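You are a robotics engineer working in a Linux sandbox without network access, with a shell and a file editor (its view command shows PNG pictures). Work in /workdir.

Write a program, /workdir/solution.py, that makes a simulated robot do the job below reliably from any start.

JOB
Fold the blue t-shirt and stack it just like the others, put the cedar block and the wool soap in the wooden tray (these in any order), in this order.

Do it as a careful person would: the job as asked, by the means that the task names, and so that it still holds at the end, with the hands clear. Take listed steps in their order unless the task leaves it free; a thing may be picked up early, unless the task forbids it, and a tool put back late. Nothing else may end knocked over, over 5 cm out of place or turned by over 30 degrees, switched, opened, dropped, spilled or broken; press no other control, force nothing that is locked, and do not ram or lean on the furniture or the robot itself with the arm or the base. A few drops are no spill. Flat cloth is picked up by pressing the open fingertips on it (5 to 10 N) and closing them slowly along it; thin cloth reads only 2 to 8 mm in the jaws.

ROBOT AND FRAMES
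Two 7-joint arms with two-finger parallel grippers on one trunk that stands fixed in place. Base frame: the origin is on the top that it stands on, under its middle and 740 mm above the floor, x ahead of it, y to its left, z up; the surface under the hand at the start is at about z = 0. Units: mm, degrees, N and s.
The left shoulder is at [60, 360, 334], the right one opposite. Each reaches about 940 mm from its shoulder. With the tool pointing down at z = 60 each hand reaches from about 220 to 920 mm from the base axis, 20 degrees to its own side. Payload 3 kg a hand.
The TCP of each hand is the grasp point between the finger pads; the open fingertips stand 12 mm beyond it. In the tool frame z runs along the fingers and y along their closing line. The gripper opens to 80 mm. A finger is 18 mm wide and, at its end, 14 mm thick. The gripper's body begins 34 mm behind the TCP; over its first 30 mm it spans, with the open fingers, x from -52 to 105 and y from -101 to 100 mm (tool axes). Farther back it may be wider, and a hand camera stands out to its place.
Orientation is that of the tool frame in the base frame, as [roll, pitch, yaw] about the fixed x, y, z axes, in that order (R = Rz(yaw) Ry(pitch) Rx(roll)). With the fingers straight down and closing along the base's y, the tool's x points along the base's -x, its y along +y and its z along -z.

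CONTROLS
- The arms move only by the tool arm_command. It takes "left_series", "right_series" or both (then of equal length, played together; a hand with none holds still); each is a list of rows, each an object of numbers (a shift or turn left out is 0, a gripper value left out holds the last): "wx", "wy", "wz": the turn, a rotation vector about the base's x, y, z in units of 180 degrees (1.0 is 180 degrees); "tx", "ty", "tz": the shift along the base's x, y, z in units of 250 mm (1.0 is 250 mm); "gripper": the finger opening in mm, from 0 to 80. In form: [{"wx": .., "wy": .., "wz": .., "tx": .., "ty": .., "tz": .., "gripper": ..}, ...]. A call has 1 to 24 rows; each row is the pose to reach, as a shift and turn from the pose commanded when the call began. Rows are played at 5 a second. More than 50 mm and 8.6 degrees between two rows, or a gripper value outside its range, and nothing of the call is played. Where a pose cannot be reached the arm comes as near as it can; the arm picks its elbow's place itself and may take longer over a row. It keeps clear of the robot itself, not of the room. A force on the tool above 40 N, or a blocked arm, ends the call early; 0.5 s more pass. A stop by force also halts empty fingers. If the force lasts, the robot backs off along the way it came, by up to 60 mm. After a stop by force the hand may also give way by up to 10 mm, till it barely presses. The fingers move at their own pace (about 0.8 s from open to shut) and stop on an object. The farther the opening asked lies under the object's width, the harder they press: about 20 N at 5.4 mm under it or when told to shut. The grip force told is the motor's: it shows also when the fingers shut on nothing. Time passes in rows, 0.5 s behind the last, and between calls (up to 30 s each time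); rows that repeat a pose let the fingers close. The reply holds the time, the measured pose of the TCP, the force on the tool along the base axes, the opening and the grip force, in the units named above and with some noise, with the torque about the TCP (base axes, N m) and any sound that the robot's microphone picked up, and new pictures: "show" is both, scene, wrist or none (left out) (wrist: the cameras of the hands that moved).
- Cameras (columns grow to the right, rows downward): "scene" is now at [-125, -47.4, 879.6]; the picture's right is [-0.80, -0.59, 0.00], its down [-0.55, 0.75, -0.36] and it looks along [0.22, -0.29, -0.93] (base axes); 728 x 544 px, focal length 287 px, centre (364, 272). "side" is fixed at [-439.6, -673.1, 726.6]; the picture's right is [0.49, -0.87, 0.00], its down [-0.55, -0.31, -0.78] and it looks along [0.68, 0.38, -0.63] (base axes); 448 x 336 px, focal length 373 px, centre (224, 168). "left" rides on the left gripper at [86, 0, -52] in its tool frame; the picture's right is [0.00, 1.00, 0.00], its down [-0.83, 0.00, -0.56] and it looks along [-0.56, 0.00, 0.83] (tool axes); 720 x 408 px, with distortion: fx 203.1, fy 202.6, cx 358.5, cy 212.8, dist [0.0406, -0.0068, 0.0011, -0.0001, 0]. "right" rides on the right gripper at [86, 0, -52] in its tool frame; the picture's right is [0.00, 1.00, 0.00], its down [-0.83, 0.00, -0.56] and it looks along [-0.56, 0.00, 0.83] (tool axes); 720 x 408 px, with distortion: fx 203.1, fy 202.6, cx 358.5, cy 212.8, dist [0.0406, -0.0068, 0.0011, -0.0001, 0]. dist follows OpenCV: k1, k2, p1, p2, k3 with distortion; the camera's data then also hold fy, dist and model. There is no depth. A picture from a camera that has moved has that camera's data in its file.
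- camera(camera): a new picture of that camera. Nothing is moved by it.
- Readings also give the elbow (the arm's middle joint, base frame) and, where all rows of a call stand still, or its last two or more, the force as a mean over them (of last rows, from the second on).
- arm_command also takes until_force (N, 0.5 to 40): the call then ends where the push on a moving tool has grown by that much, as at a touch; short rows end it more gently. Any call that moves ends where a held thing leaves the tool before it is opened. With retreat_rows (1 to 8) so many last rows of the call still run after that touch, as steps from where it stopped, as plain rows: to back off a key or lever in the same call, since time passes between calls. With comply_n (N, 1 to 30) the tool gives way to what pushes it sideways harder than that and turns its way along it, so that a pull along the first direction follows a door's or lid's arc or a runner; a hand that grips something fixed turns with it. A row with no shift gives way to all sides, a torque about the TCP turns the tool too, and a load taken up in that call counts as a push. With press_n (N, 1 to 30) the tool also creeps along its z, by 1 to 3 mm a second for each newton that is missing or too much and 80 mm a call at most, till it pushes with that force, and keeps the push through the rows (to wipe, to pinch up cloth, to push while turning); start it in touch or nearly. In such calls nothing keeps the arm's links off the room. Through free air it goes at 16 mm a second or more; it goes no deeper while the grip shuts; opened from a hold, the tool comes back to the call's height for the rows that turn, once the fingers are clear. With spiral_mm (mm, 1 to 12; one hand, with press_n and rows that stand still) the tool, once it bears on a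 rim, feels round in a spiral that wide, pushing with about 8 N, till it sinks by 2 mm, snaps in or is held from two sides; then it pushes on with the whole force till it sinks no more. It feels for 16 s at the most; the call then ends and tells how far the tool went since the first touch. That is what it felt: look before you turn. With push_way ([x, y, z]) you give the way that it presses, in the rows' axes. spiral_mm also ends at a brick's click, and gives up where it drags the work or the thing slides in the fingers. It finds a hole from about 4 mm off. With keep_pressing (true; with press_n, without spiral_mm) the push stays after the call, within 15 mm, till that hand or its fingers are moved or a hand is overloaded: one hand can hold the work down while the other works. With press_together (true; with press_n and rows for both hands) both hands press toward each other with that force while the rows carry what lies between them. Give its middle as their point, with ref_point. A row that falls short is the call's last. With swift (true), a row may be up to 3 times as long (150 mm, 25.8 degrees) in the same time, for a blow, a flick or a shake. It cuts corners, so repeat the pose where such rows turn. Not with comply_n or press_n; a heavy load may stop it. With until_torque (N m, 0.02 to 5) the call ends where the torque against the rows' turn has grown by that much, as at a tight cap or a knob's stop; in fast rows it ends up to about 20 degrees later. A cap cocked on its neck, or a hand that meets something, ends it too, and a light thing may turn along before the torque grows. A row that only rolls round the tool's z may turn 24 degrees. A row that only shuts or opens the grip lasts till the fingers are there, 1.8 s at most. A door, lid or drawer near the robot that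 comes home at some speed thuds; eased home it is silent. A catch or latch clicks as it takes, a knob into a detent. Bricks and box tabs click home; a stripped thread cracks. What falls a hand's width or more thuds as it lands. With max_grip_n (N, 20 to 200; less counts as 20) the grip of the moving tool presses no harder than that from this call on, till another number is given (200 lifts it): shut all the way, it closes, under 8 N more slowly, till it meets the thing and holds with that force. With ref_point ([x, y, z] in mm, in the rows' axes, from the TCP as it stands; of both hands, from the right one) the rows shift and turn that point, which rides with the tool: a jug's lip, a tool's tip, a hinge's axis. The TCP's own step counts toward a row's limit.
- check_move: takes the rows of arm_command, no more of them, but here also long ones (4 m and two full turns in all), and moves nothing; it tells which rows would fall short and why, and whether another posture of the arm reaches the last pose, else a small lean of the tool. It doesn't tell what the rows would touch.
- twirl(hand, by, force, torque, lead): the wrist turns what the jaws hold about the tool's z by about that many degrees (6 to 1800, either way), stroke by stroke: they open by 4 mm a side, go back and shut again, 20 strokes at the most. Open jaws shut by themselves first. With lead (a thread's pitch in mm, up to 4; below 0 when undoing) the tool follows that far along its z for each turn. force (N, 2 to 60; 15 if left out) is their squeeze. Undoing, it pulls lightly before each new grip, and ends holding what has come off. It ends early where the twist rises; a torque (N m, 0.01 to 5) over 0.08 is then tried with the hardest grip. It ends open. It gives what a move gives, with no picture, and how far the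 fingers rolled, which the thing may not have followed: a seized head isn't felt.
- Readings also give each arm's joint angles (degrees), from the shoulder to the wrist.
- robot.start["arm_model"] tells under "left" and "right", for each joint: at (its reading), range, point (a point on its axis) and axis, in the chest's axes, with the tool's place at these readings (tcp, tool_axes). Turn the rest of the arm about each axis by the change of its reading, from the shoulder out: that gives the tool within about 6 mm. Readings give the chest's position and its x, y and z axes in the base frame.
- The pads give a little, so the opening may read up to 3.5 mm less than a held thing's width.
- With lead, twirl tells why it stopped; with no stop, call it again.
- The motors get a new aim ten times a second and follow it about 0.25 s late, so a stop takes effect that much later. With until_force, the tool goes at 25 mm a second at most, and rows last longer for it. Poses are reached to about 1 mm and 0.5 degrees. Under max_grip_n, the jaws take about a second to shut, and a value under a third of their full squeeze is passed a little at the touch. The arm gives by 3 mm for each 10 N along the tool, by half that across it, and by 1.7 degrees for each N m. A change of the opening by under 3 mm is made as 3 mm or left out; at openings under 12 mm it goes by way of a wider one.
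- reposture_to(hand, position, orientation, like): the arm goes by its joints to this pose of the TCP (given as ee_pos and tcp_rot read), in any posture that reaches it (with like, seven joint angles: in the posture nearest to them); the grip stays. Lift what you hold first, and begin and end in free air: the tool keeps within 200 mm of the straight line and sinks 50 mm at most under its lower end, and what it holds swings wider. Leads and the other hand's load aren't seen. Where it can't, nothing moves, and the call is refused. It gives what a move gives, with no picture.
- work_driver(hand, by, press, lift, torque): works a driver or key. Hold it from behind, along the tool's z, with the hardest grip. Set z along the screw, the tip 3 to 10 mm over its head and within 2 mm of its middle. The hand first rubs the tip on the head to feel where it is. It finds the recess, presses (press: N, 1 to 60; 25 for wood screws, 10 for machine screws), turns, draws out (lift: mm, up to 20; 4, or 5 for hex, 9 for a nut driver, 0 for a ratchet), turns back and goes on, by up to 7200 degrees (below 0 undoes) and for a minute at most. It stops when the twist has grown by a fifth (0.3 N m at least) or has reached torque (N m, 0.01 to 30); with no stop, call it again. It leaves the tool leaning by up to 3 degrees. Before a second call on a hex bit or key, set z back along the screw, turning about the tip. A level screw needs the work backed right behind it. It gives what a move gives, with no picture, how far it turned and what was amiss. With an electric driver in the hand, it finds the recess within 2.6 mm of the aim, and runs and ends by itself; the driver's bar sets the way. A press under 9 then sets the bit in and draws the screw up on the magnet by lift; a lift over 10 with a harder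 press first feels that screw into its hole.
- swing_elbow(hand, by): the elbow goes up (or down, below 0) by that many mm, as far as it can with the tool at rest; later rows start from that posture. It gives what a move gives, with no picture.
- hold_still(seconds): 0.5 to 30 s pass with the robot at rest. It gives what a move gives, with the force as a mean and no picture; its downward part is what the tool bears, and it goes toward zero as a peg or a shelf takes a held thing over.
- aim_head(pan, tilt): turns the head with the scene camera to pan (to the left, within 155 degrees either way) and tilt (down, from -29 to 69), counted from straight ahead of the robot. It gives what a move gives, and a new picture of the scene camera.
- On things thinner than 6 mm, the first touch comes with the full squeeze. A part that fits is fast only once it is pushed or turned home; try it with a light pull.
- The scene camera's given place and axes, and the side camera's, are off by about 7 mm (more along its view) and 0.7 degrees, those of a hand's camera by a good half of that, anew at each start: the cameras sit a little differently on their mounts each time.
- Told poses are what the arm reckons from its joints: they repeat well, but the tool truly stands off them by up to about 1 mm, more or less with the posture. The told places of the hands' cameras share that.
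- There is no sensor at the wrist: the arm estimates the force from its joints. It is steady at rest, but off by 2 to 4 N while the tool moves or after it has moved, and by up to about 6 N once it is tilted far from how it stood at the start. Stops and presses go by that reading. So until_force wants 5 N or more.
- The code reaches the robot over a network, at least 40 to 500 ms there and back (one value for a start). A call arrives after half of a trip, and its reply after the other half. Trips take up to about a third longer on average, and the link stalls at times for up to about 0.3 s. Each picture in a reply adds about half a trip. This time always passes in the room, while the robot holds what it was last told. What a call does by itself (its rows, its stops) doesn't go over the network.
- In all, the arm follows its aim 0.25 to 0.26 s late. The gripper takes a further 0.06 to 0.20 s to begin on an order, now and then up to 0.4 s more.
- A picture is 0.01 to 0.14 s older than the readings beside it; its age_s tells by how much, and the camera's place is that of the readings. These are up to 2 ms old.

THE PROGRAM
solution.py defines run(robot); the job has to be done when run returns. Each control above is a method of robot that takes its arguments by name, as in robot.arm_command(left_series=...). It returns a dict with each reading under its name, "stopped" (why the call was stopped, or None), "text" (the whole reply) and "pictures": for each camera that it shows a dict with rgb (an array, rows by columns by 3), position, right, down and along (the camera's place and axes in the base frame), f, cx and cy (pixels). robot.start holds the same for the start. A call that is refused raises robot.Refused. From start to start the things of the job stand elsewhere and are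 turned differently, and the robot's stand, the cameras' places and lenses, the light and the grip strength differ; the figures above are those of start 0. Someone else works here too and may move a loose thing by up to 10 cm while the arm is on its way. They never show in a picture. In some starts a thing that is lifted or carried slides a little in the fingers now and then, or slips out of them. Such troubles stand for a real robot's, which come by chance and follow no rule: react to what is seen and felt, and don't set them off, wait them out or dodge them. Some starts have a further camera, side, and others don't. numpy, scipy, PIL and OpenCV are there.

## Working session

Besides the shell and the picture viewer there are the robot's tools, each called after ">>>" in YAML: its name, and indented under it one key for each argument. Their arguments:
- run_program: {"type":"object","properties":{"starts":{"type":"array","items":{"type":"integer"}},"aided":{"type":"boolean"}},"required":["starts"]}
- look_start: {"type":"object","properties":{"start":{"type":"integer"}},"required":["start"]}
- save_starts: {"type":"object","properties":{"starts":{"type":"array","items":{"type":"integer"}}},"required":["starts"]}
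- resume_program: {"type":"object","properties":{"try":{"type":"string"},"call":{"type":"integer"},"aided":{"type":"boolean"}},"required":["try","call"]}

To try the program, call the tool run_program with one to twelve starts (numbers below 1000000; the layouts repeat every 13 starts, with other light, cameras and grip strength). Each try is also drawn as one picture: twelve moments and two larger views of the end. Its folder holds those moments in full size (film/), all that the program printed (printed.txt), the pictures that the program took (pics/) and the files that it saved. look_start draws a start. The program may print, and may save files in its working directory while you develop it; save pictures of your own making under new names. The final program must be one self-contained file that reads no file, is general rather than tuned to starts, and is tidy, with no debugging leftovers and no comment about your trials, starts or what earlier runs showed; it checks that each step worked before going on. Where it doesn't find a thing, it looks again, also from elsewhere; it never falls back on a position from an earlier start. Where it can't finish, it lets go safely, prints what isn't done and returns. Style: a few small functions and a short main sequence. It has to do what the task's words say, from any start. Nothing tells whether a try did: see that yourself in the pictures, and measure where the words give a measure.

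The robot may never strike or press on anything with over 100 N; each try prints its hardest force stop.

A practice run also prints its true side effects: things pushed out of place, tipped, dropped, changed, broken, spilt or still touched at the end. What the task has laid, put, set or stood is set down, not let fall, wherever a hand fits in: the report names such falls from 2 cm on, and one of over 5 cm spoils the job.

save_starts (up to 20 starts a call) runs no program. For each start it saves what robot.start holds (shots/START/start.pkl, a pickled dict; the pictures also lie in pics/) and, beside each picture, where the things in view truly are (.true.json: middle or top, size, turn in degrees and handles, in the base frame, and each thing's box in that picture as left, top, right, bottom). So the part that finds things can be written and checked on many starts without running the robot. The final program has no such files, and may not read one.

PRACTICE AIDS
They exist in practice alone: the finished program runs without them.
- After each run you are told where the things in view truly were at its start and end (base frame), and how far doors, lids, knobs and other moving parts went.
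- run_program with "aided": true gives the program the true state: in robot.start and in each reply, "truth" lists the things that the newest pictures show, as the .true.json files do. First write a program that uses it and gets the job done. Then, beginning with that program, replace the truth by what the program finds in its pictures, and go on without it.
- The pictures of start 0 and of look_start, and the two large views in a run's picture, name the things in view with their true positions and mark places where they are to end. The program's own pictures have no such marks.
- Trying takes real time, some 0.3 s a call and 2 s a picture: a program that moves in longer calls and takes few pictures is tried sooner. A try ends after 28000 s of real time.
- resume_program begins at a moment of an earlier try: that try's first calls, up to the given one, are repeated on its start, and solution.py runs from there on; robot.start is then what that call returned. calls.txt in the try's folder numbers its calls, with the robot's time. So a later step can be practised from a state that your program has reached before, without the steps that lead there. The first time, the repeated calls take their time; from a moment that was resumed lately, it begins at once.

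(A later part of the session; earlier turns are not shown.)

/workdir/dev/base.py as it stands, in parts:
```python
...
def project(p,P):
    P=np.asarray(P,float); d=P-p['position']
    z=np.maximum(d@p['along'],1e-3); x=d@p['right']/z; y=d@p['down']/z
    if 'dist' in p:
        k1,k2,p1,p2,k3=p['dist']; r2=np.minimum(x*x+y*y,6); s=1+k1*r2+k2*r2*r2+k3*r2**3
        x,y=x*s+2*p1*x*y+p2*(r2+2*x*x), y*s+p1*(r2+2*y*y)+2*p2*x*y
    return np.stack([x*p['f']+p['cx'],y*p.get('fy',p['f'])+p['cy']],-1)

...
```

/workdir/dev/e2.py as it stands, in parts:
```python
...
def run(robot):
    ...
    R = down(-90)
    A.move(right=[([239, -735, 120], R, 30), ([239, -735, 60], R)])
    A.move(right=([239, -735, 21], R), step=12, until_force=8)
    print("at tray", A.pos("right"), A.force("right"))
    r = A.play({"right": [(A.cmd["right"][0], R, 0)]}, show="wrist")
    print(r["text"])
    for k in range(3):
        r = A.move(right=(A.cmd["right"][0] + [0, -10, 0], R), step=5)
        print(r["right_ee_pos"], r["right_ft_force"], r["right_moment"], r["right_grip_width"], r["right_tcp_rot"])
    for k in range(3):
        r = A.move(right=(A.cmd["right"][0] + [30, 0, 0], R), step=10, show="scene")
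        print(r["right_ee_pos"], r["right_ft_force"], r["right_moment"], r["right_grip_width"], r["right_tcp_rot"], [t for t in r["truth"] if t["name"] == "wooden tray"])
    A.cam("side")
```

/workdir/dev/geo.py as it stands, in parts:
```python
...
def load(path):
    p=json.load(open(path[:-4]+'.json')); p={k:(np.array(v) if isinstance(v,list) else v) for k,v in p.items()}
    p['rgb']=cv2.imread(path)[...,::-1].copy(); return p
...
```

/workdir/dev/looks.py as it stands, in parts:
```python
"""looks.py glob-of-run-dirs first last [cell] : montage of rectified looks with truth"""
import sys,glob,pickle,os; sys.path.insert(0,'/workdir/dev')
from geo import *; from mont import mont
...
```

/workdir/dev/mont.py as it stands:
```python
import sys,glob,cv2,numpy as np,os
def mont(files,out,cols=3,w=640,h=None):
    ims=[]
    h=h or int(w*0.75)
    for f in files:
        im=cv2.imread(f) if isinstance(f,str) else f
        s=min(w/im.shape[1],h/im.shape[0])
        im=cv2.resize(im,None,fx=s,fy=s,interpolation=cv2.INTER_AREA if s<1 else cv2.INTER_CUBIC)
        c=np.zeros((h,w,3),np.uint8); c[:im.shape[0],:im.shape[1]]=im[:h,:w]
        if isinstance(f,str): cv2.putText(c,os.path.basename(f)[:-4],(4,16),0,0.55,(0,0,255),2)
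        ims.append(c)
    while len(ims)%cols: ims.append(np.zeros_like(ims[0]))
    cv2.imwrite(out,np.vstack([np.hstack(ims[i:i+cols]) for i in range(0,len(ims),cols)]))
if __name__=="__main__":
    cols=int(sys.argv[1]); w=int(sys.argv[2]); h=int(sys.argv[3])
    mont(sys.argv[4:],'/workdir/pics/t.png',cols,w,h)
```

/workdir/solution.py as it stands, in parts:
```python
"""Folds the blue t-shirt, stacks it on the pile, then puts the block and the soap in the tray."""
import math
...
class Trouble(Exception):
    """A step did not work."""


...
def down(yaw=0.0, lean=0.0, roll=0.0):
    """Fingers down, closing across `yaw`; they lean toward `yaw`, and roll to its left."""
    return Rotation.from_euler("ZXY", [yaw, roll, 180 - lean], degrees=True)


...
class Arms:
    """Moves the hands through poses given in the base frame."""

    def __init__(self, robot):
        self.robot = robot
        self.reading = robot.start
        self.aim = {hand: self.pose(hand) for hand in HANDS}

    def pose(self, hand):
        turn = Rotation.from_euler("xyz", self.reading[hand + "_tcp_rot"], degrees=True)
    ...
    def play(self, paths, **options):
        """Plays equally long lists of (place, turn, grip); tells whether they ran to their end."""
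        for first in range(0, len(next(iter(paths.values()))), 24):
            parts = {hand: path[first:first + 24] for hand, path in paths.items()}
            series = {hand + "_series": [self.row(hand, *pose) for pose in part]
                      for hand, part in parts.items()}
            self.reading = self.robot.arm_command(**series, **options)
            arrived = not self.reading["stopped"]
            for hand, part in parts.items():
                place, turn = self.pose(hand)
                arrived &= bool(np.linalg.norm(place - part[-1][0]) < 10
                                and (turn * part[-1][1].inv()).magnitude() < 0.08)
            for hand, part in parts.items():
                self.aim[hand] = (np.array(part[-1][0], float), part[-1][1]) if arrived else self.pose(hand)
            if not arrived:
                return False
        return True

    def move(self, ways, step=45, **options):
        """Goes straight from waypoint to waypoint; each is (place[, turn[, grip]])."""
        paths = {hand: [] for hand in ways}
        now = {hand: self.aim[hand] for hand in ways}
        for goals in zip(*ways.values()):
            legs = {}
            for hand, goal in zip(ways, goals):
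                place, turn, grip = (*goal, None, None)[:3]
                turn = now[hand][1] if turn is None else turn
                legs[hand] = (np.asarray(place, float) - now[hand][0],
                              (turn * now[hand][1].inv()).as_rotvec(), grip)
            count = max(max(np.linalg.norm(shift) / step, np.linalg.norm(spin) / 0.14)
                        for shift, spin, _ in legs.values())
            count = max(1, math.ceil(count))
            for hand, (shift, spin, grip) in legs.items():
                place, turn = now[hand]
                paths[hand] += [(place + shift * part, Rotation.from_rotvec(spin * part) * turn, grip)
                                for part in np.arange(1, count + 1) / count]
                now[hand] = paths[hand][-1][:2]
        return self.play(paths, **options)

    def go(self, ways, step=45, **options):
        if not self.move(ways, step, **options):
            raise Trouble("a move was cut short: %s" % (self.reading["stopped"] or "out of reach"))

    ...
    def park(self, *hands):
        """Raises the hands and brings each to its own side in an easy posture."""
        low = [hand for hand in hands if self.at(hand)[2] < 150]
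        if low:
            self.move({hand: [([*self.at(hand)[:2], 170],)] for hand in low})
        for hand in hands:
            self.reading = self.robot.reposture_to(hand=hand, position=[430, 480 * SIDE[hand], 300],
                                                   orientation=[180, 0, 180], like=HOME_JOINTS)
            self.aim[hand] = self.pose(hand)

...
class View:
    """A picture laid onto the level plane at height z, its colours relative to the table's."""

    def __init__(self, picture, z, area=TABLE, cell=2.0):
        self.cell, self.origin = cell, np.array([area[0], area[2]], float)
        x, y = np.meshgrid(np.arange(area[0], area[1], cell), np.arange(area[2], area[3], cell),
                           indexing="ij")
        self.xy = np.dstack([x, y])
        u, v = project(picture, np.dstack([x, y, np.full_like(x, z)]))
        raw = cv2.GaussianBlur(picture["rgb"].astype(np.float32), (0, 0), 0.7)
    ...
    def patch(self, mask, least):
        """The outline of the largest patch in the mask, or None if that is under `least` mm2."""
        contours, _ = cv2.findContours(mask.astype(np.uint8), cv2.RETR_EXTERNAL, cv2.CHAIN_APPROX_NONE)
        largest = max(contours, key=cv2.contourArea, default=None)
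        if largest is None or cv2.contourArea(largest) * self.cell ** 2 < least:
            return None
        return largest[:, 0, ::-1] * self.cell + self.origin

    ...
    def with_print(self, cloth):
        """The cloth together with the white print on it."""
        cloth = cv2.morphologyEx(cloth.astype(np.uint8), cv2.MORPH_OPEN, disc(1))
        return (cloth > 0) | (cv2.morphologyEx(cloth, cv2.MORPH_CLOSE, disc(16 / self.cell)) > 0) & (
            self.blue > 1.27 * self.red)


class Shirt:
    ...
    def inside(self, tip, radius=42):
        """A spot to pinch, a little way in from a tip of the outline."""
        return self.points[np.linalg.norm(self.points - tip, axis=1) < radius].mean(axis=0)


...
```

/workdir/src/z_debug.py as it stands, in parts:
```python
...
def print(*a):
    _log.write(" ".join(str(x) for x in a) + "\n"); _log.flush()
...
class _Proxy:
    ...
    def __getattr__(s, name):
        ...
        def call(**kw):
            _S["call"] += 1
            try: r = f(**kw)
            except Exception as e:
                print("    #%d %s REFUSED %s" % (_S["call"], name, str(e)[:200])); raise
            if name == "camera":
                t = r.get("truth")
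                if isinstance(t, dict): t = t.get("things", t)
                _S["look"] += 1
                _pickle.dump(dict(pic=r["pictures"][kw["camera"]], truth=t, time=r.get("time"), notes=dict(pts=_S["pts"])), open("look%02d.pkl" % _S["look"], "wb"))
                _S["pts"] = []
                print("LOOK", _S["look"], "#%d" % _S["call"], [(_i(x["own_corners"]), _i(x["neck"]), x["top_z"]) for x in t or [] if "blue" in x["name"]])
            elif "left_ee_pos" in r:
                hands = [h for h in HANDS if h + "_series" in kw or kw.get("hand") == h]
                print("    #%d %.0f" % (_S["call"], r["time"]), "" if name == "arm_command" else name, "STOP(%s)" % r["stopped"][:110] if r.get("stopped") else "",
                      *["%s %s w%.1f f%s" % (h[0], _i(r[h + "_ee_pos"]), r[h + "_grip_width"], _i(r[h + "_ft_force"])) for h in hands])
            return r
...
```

View /workdir/pics/t.png

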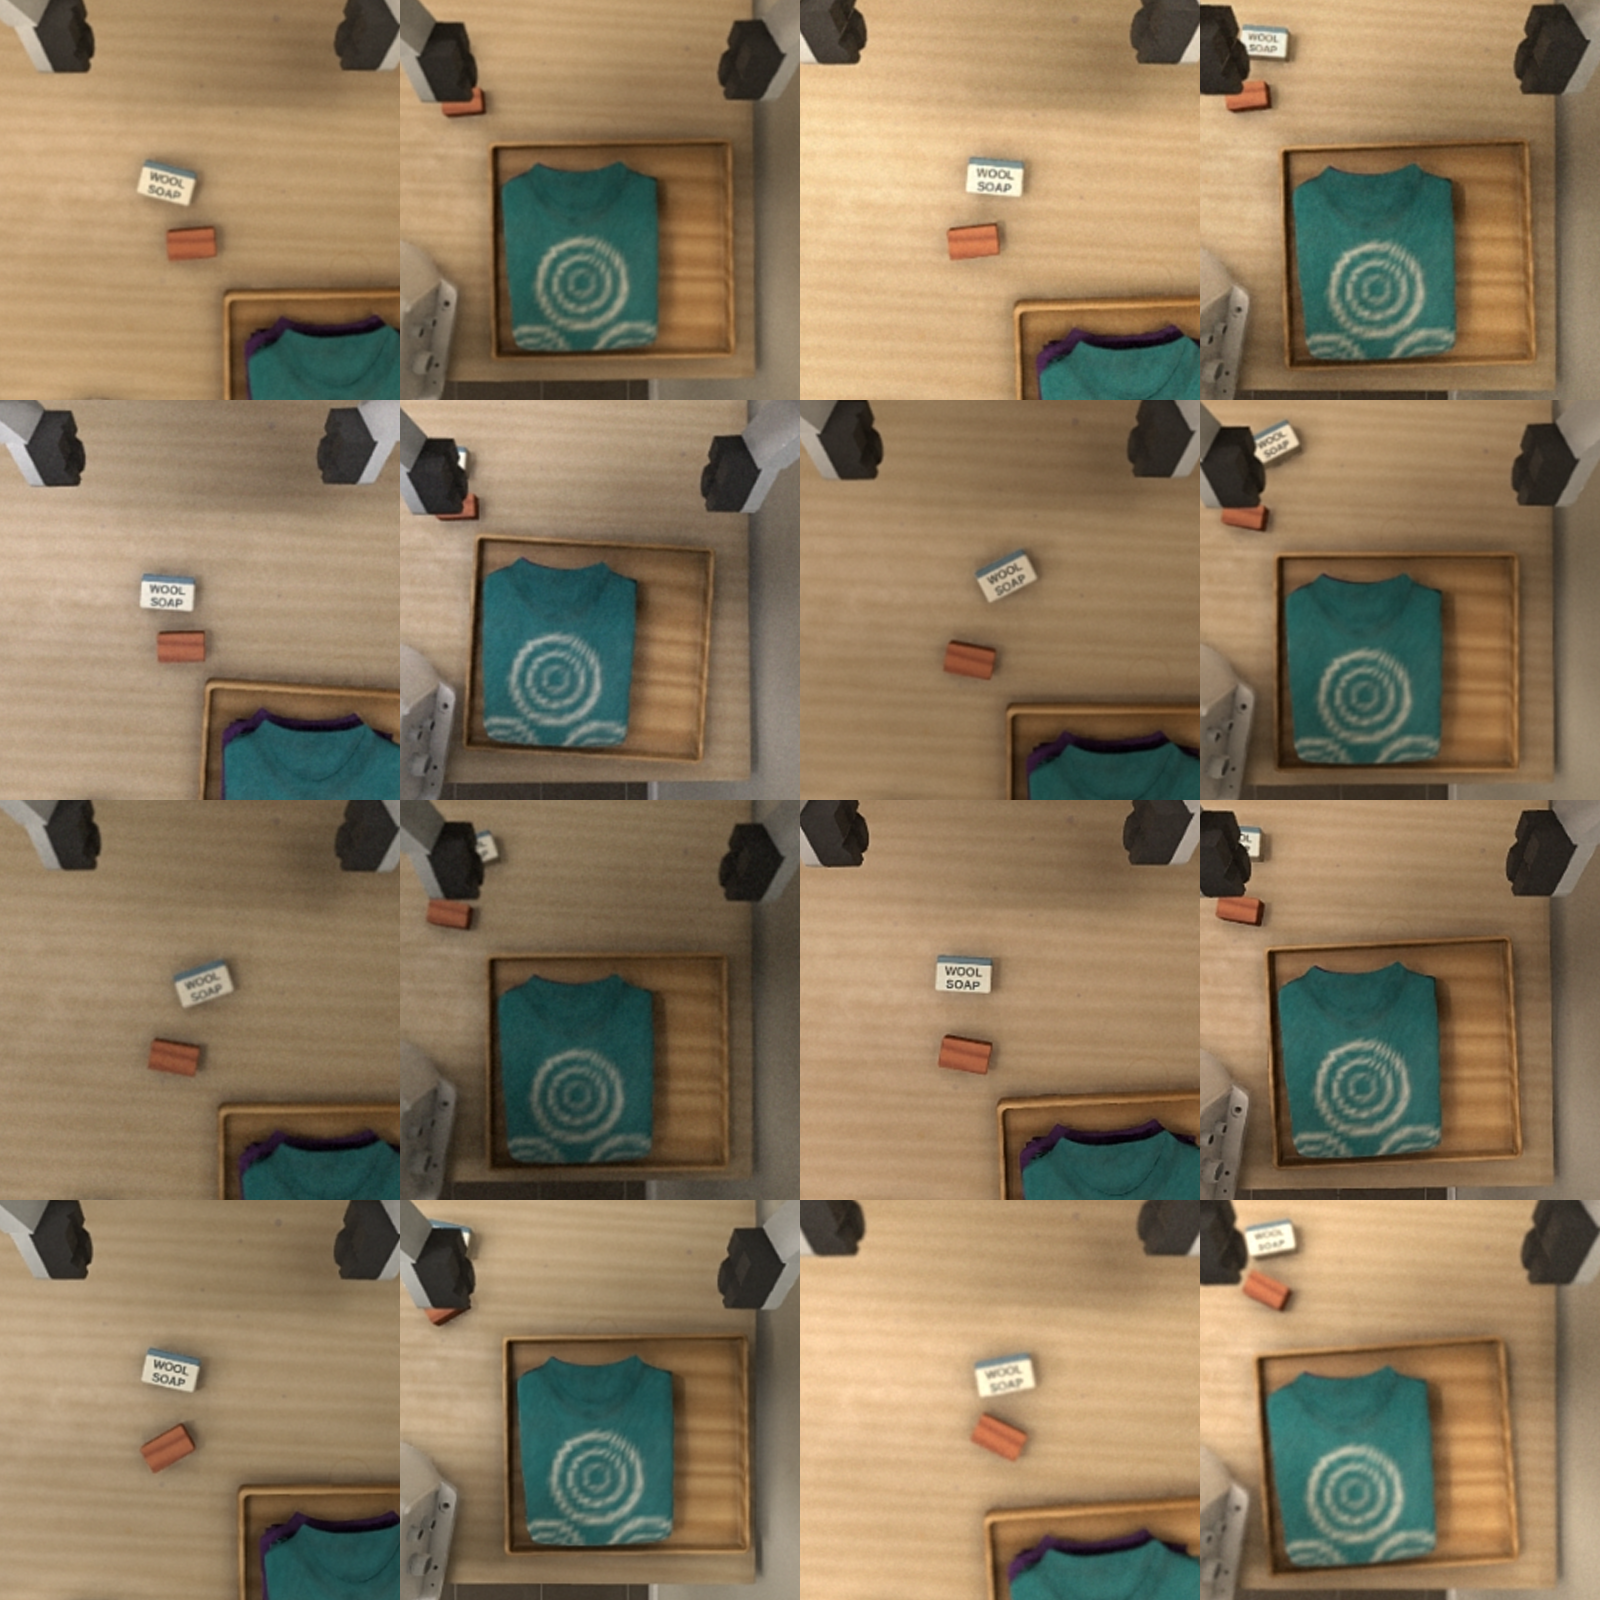

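```bash
cd /workdir; cat > src/a_core.py <<'EOF'
"""Folds the blue t-shirt, stacks it on the pile, then puts the block and the soap in the tray."""
import math

import cv2
import numpy as np
from scipy.spatial.transform import Rotation

HANDS = ("left", "right")
SIDE = {"left": 1, "right": -1}
HOME_JOINTS = [-15, -25, 0, 150, 0, 55, -15]
TABLE = (-50, 740, -830, 560)       # x and y limits of the table top
X_MAX = 643                         # farthest TCP at which the gripper's body clears the back wall
PINCH_Z = 14                        # TCP height at which the fingertips press on flat cloth


class Trouble(Exception):
    """A step did not work."""


# ---------------------------------------------------------------- geometry

def length(vector):
    return np.linalg.norm(vector, axis=-1)


def unit(vector):
    return np.asarray(vector, float) / max(length(vector), 1e-9)


def heading(vector):
    return math.degrees(math.atan2(vector[1], vector[0]))


def toward(degrees):
    return np.array([math.cos(math.radians(degrees)), math.sin(math.radians(degrees))])


def across(vector):
    return np.array([-vector[1], vector[0]])


def nearest_turn(yaw, wanted, period=180):
    return wanted + (yaw - wanted + period / 2) % period - period / 2


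def down(yaw=0.0, lean=0.0, roll=0.0):
    """Fingers down, closing across `yaw`; they lean toward `yaw`, and roll to its left."""
    return Rotation.from_euler("ZXY", [yaw, roll, 180 - lean], degrees=True)


class Frame:
    """A place and a direction on the table."""

    def __init__(self, centre, yaw):
        self.centre, self.yaw = np.asarray(centre, float), yaw
        self.axes = np.array([toward(yaw), toward(yaw + 90)])

    def world(self, points):
        return self.centre + np.asarray(points, float) @ self.axes

    def local(self, points):
        return (points - self.centre) @ self.axes.T


# ---------------------------------------------------------------- arms

class Arms:
    """Moves the hands through poses given in the base frame."""

    def __init__(self, robot):
        self.robot = robot
        self.reading = robot.start
        self.aim = {hand: self.pose(hand) for hand in HANDS}

    def pose(self, hand):
        turn = Rotation.from_euler("xyz", self.reading[hand + "_tcp_rot"], degrees=True)
        return np.array(self.reading[hand + "_ee_pos"], float), turn

    def at(self, hand):
        return self.aim[hand][0].copy()

    def width(self, hand):
        return self.reading[hand + "_grip_width"]

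    def row(self, hand, place, turn, grip):
        shift = (np.asarray(place, float) - self.aim[hand][0]) / 250
        spin = (turn * self.aim[hand][1].inv()).as_rotvec() / math.pi
        row = dict(zip(("tx", "ty", "tz", "wx", "wy", "wz"), map(float, [*shift, *spin])))
        return row if grip is None else dict(row, gripper=float(grip))

    def play(self, paths, **options):
        """Plays equally long lists of (place, turn, grip); tells whether they ran to their end."""
        for first in range(0, len(next(iter(paths.values()))), 24):
            parts = {hand: path[first:first + 24] for hand, path in paths.items()}
            series = {hand + "_series": [self.row(hand, *pose) for pose in part]
                      for hand, part in parts.items()}
            self.reading = self.robot.arm_command(**series, **options)
            arrived = not self.reading["stopped"]
            for hand, part in parts.items():
                place, turn = self.pose(hand)
                arrived &= bool(length(place - part[-1][0]) < 10 and (turn * part[-1][1].inv()).magnitude() < 0.08)
            for hand, part in parts.items():
                self.aim[hand] = (np.array(part[-1][0], float), part[-1][1]) if arrived else self.pose(hand)
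            if not arrived:
                return False
        return True

    def move(self, ways, step=45, **options):
        """Goes straight from waypoint to waypoint; each is (place[, turn[, grip]])."""
        paths = {hand: [] for hand in ways}
        now = {hand: self.aim[hand] for hand in ways}
        for goals in zip(*ways.values()):
            legs = {}
            for hand, goal in zip(ways, goals):
                place, turn, grip = (*goal, None, None)[:3]
                turn = now[hand][1] if turn is None else turn
                legs[hand] = (np.asarray(place, float) - now[hand][0],
                              (turn * now[hand][1].inv()).as_rotvec(), grip)
            count = max(max(length(shift) / step, length(spin) / 0.14) for shift, spin, _ in legs.values())
            count = max(1, math.ceil(count))
            for hand, (shift, spin, grip) in legs.items():
                place, turn = now[hand]
                paths[hand] += [(place + shift * part, Rotation.from_rotvec(spin * part) * turn, grip)
                                for part in np.arange(1, count + 1) / count]
                now[hand] = paths[hand][-1][:2]
        return self.play(paths, **options)

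    def go(self, ways, step=45, **options):
        if not self.move(ways, step, **options):
            raise Trouble("a move was cut short: %s" % (self.reading["stopped"] or "out of reach"))

    def grip(self, hands, opening):
        self.move({hand: [(self.at(hand), None, opening)] for hand in hands})

    def park(self, *hands):
        """Raises the hands and brings each to its own side in an easy posture."""
        low = [hand for hand in hands if self.at(hand)[2] < 150]
        if low:
            self.move({hand: [([*self.at(hand)[:2], 170],)] for hand in low})
        for hand in hands:
            home = [430, 480 * SIDE[hand], 300]
            if length(self.at(hand) - home) > 5:
                self.reading = self.robot.reposture_to(hand=hand, position=home, orientation=[180, 0, 180],
                                                       like=HOME_JOINTS)
                self.aim[hand] = self.pose(hand)

    def look(self, hand, place, lean=-34):
        """A picture from the hand's camera; at this lean it looks straight down."""
        self.go({hand: [(place, down(0, lean), 80)]})
        return self.robot.camera(camera=hand)["pictures"][hand]


# ---------------------------------------------------------------- seeing

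def project(picture, points):
    offset = points - picture["position"]
    depth = np.maximum(offset @ picture["along"], 1e-3)
    x, y = offset @ picture["right"] / depth, offset @ picture["down"] / depth
    k1, k2, p1, p2, k3 = picture.get("dist", [0] * 5)
    r2 = np.minimum(x * x + y * y, 6)
    scale = 1 + k1 * r2 + k2 * r2 ** 2 + k3 * r2 ** 3
    u = x * scale + 2 * p1 * x * y + p2 * (r2 + 2 * x * x)
    v = y * scale + p1 * (r2 + 2 * y * y) + 2 * p2 * x * y
    return u * picture["f"] + picture["cx"], v * picture.get("fy", picture["f"]) + picture["cy"]


def disc(radius):
    return cv2.getStructuringElement(cv2.MORPH_ELLIPSE, (2 * int(radius) + 1,) * 2)


def around(centre, reach):
    return centre[0] - reach, centre[0] + reach, centre[1] - reach, centre[1] + reach


class View:
    """A picture laid onto the level plane at height z, its colours relative to the table's."""

    def __init__(self, picture, z, area=TABLE, cell=2.0):
        self.cell, self.origin = cell, np.array([area[0], area[2]], float)
        x, y = np.meshgrid(np.arange(area[0], area[1], cell), np.arange(area[2], area[3], cell), indexing="ij")
        self.xy = np.dstack([x, y])
        u, v = project(picture, np.dstack([x, y, np.full_like(x, z)]))
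        raw = cv2.GaussianBlur(picture["rgb"].astype(np.float32), (0, 0), 0.7)
        pixels = raw[::4, ::4].reshape(-1, 3)
        red, green, blue = pixels.T
        wood = np.median(pixels[(red > 1.25 * blue) & (green > 1.1 * blue) & (red > 80)], axis=0)
        rgb = cv2.remap(raw, u.astype(np.float32), v.astype(np.float32), cv2.INTER_LINEAR) / wood
        self.red, self.green, self.blue = np.moveaxis(rgb + 0.02, 2, 0)

    def pixels(self, points):
        return np.round((np.asarray(points) - self.origin) / self.cell)[..., ::-1].astype(np.int32)

    def draw(self, *outlines):
        mask = np.zeros(self.red.shape, np.uint8)
        for outline in outlines:
            cv2.fillPoly(mask, [self.pixels(outline)], 1)
        return mask > 0

    def patch(self, mask, least):
        """The outline of the largest patch in the mask, or None if that is under `least` mm2."""
        contours, _ = cv2.findContours(mask.astype(np.uint8), cv2.RETR_EXTERNAL, cv2.CHAIN_APPROX_NONE)
        largest = max(contours, key=cv2.contourArea, default=None)
        if largest is None or cv2.contourArea(largest) * self.cell ** 2 < least:
            return None
        return largest[:, 0, ::-1] * self.cell + self.origin

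    def match(self, weight, size, depth, margin, yaws):
        """The rectangle in which `weight`, to `depth` from its edge, most exceeds that in a margin round it."""
        reach = math.ceil((length(size) / 2 + 2 * margin) / self.cell)
        grid = np.dstack(np.mgrid[-reach:reach + 1, -reach:reach + 1]) * self.cell
        best = (-math.inf, None)
        for yaw in yaws:
            beyond = (np.abs(Frame((0, 0), yaw).local(grid)) - np.array(size) / 2).max(axis=2)
            inner, outer = (np.clip(np.minimum(beyond - low, high - beyond) / self.cell + 0.5, 0, 1)
                            for low, high in ((-depth, 0), (0, margin)))
            response = cv2.filter2D(weight.astype(np.float32), -1, inner / inner.sum() - outer / outer.sum(),
                                    borderType=cv2.BORDER_CONSTANT)
            if response.max() > best[0]:
                best = (response.max(), Frame(self.xy.reshape(-1, 2)[response.argmax()], yaw))
        return best

    def is_blue(self):
        return (self.blue > 1.6 * self.green) & (self.blue > 2 * self.red) & (self.green > 0.95 * self.red)

    def is_cloth(self):
        return self.blue > 1.6 * self.red

    def is_white(self):
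        return (self.blue > 1.27 * self.red) & (self.green > 0.75) & (self.green < 1.6 * self.red)

    def is_cedar(self):
        return (self.green < 0.74 * self.red) & (self.blue < 0.75 * self.red) & (self.red > 0.45)

    def is_label(self):
        pale = (self.blue > 1.15 * self.red) & (self.blue > 0.95)
        return cv2.morphologyEx(pale.astype(np.uint8), cv2.MORPH_CLOSE, disc(5 / self.cell)) > 0

    def with_print(self, cloth):
        """The cloth together with the white print on it."""
        cloth = cv2.morphologyEx(cloth.astype(np.uint8), cv2.MORPH_OPEN, disc(1))
        closed = cv2.morphologyEx(cloth, cv2.MORPH_CLOSE, disc(16 / self.cell)) > 0
        return (cloth > 0) | closed & (self.blue > 1.27 * self.red)


class Shirt:
    """A shirt as seen from above."""

    def __init__(self, view, outline):
        self.view, self.outline = view, outline
        self.mask = view.draw(outline)
        self.points = view.xy[self.mask]
        self.centre = self.points.mean(axis=0)
        inner = cv2.erode(self.mask.astype(np.uint8), disc(6 / view.cell)) > 0
        self.print_area = (inner & view.is_white()).sum() * view.cell ** 2

    def farthest_from(self, point):
        return self.outline[np.argmax(length(self.outline - point))]

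    def inside(self, tip, radius=42):
        """A spot to pinch, a little way in from a tip of the outline."""
        return self.points[length(self.points - tip) < radius].mean(axis=0)


def shirt_in(picture, z=5):
    view = View(picture, z)
    outline = view.patch(view.with_print(view.is_blue()), 8000)
    return None if outline is None else Shirt(view, outline)
EOF
cat > dev/t1.py <<'EOF'
import sys,glob,pickle,time; sys.path.insert(0,'/workdir/dev')
exec(open('/workdir/src/a_core.py').read())
np.set_printoptions(precision=1,suppress=True)
def tr(d,n): return [t for t in d['truth'] if t['name']==n]
ims=[]
for d in sorted(glob.glob('/workdir/runs/016*')):
    a=pickle.load(open(d+'/look01.pkl','rb')); b=pickle.load(open(d+'/look02.pkl','rb'))
    t0=time.time()
    v=View(a['pic'],20,around((380,-480),250),1.5)
    out=[]
    for n,m,s in (('cedar block',v.is_cedar(),(50,30)),('wool soap',v.is_label(),(56,36))):
        sc,f=v.match(m,s,20,8,np.arange(0,180,4)); t=tr(a,n)[0]
        out.append('%s %.2f %s %.0f'%(n[:5],sc,f.centre-t['middle'][:2],nearest_turn(f.yaw-t['turn_deg'] if 'turn_deg' in t else f.yaw-t['turn'],0)))
    ims.append(np.dstack([v.is_cedar(),v.is_label(),v.is_cloth()]).astype(np.uint8)[::-1,::-1]*255)
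    v=View(b['pic'],22,around((150,-620),260),1.5)
    sc,f=v.match(-np.log(v.red),(258,288),5,5,np.arange(-15,15.1,1)); t=tr(b,'wooden tray')[0]
    out.append('tray %.2f %s %.1f'%(sc,f.centre-t['middle'][:2],nearest_turn(f.yaw-(t['turn_deg'] if 'turn_deg' in t else t['turn']),0,90)))
    v=View(b['pic'],46,around(f.centre,200),1.5)
    o=f.local(v.patch(v.with_print(v.is_cloth()),10000)); t=tr(b,'folded teal t-shirt')[0]
    out.append('pile %s %s'%(o.max(0)-o.min(0), f.world((o.max(0)+o.min(0))/2)-t['middle'][:2]))
    print(d[-2:],*out,'%.1fs'%(time.time()-t0))
print(t)
from mont import mont
mont(ims,'/workdir/pics/t.png',4,334,334)
EOF
python3 dev/t1.py
```

```text
Traceback (most recent call last):
  File "/workdir/dev/t1.py", line 13, in <module>
    out.append('%s %.2f %s %.0f'%(n[:5],sc,f.centre-t['middle'][:2],nearest_turn(f.yaw-t['turn_deg'] if 'turn_deg' in t else f.yaw-t['turn'],0)))
                                                    ~^^^^^^^^^^
KeyError: 'middle'
```

```bash
cd /workdir; python3 -c "
import pickle
d=pickle.load(open('runs/016_start32/look02.pkl','rb'))
for t in d['truth']: print(t)
"
```

```text
{'name': 'blue tie-dyed t-shirt', 'centre': [172.0, -134.0, 32.0], 'corners': [[74.0, -90.0, 2.0], [243.0, -234.0, 4.0], [273.0, -185.0, 4.0], [124.0, -17.0, 8.0]], 'top_z': 111.0, 'own_corners': [[251.0, -129.0, 1.0], [179.0, -139.0, 1.0], [123.0, -36.0, 1.0], [227.0, -211.0, 1.0]], 'lies_open': 0.21, 'neck': [88.0, -112.0, 5.0]}
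{'name': 'cedar block', 'centre': [302.0, -465.0, 10.0], 'size': [50.0, 30.0, 20.0], 'yaw': -86.0, 'tilt': 0, 'foot_top_z': [0.0, 20.0]}
{'name': 'market tray', 'top': [117.0, -648.0, 6.0], 'size': [288.0, 258.0], 'yaw': -90.0}
{'name': 'wool soap', 'centre': [366.0, -440.0, 10.0], 'size': [56.0, 36.0, 20.0], 'yaw': -105.0, 'tilt': 0, 'foot_top_z': [0.0, 20.0]}
{'name': 'folded teal t-shirt', 'centre': [113.0, -612.0, 37.0], 'size': [189.0, 229.0, 21.0], 'yaw': -89.0, 'tilt': 0, 'foot_top_z': [27.0, 48.0]}
{'name': 'folded purple t-shirt', 'centre': [121.0, -611.0, 16.0], 'size': [189.0, 229.0, 21.0], 'yaw': -90.0, 'tilt': 0, 'foot_top_z': [4.0, 28.0]}
{'name': 'wooden tray', 'centre': [117.0, -648.0, 11.0], 'size': [300.0, 270.0, 22.0], 'yaw': -90.0, 'tilt': 0, 'foot_top_z': [0.0, 22.0]}
```

```bash
cd /workdir; sed -i "s/t\['middle'\]/t['centre']/g; s/f.yaw-t\['turn_deg'\] if 'turn_deg' in t else f.yaw-t\['turn'\]/f.yaw-t['yaw']/; s/(t\['turn_deg'\] if 'turn_deg' in t else t\['turn'\])/t['yaw']/" dev/t1.py; python3 dev/t1.py
```

```text
32 cedar 0.85 [ 5.  -5.5] 2 wool  0.92 [ 2.5 -6.5] 1 tray 0.25 [-98.  83.] 0.0 pile [205.5 174. ] [ 2.2 -3. ] 6.9s
33 cedar 0.72 [-2.5 -0.5] -1 wool  0.88 [-3.   0.5] -1 tray 0.37 [-4.  -0.5] 0.0 pile [214.9 179.3] [-4.7  1.5] 6.6s
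34 cedar 0.80 [ 1.  -3.5] -3 wool  0.92 [-2.  -2.5] 3 tray 0.33 [-104.  119.] 4.0 pile [201. 171.] [-4.5 -4.5] 6.2s
35 cedar 0.89 [ 1.5 -4.5] 1 wool  0.93 [-1.  -2.5] -1 tray 0.28 [-1.  -3.5] 0.0 pile [210. 174.] [-0.5 -1. ] 6.0s
36 cedar 0.85 [ 5.5 -5.5] 0 wool  0.92 [ 2.5 -4.5] -1 tray 0.28 [-85.5  86.5] 0.0 pile [210. 174.] [ 2.5 -2.5] 6.3s
37 cedar 0.88 [0.5 1.5] 0 wool  0.88 [-2.  3.] 2 tray 0.44 [-2.  1.] 1.0 pile [214.1 178.3] [-3.2  2.4] 6.2s
38 cedar 0.87 [ 1.5 -7. ] 0 wool  0.93 [-1.5 -5.5] -2 tray 0.27 [-1. -8.] 0.0 pile [210.6 175.1] [-1.6 -3.2] 6.1s
39 cedar 0.85 [-1.  -2.5] 0 wool  0.85 [ 0. -1.] 3 tray 0.29 [-2.   0.5] 0.0 pile [216.6 181.5] [-2.9  2.2] 6.4s
{'name': 'folded teal t-shirt', 'centre': [108.0, -586.0, 37.0], 'size': [189.0, 229.0, 21.0], 'yaw': -85.0, 'tilt': 0, 'foot_top_z': [27.0, 48.0]}
```

View /workdir/pics/t.png

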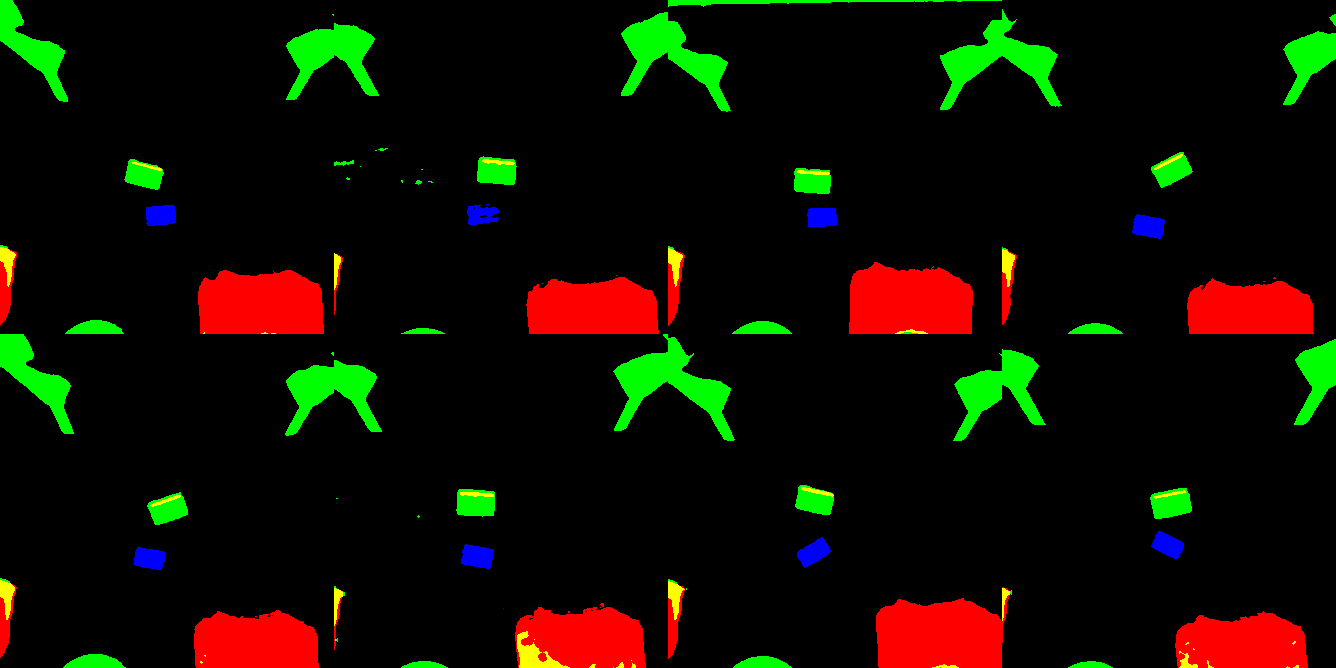

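```bash
cd /workdir; python3 dev/looks.py '015*' 2 7 3.0
```

```text
(no output)
```

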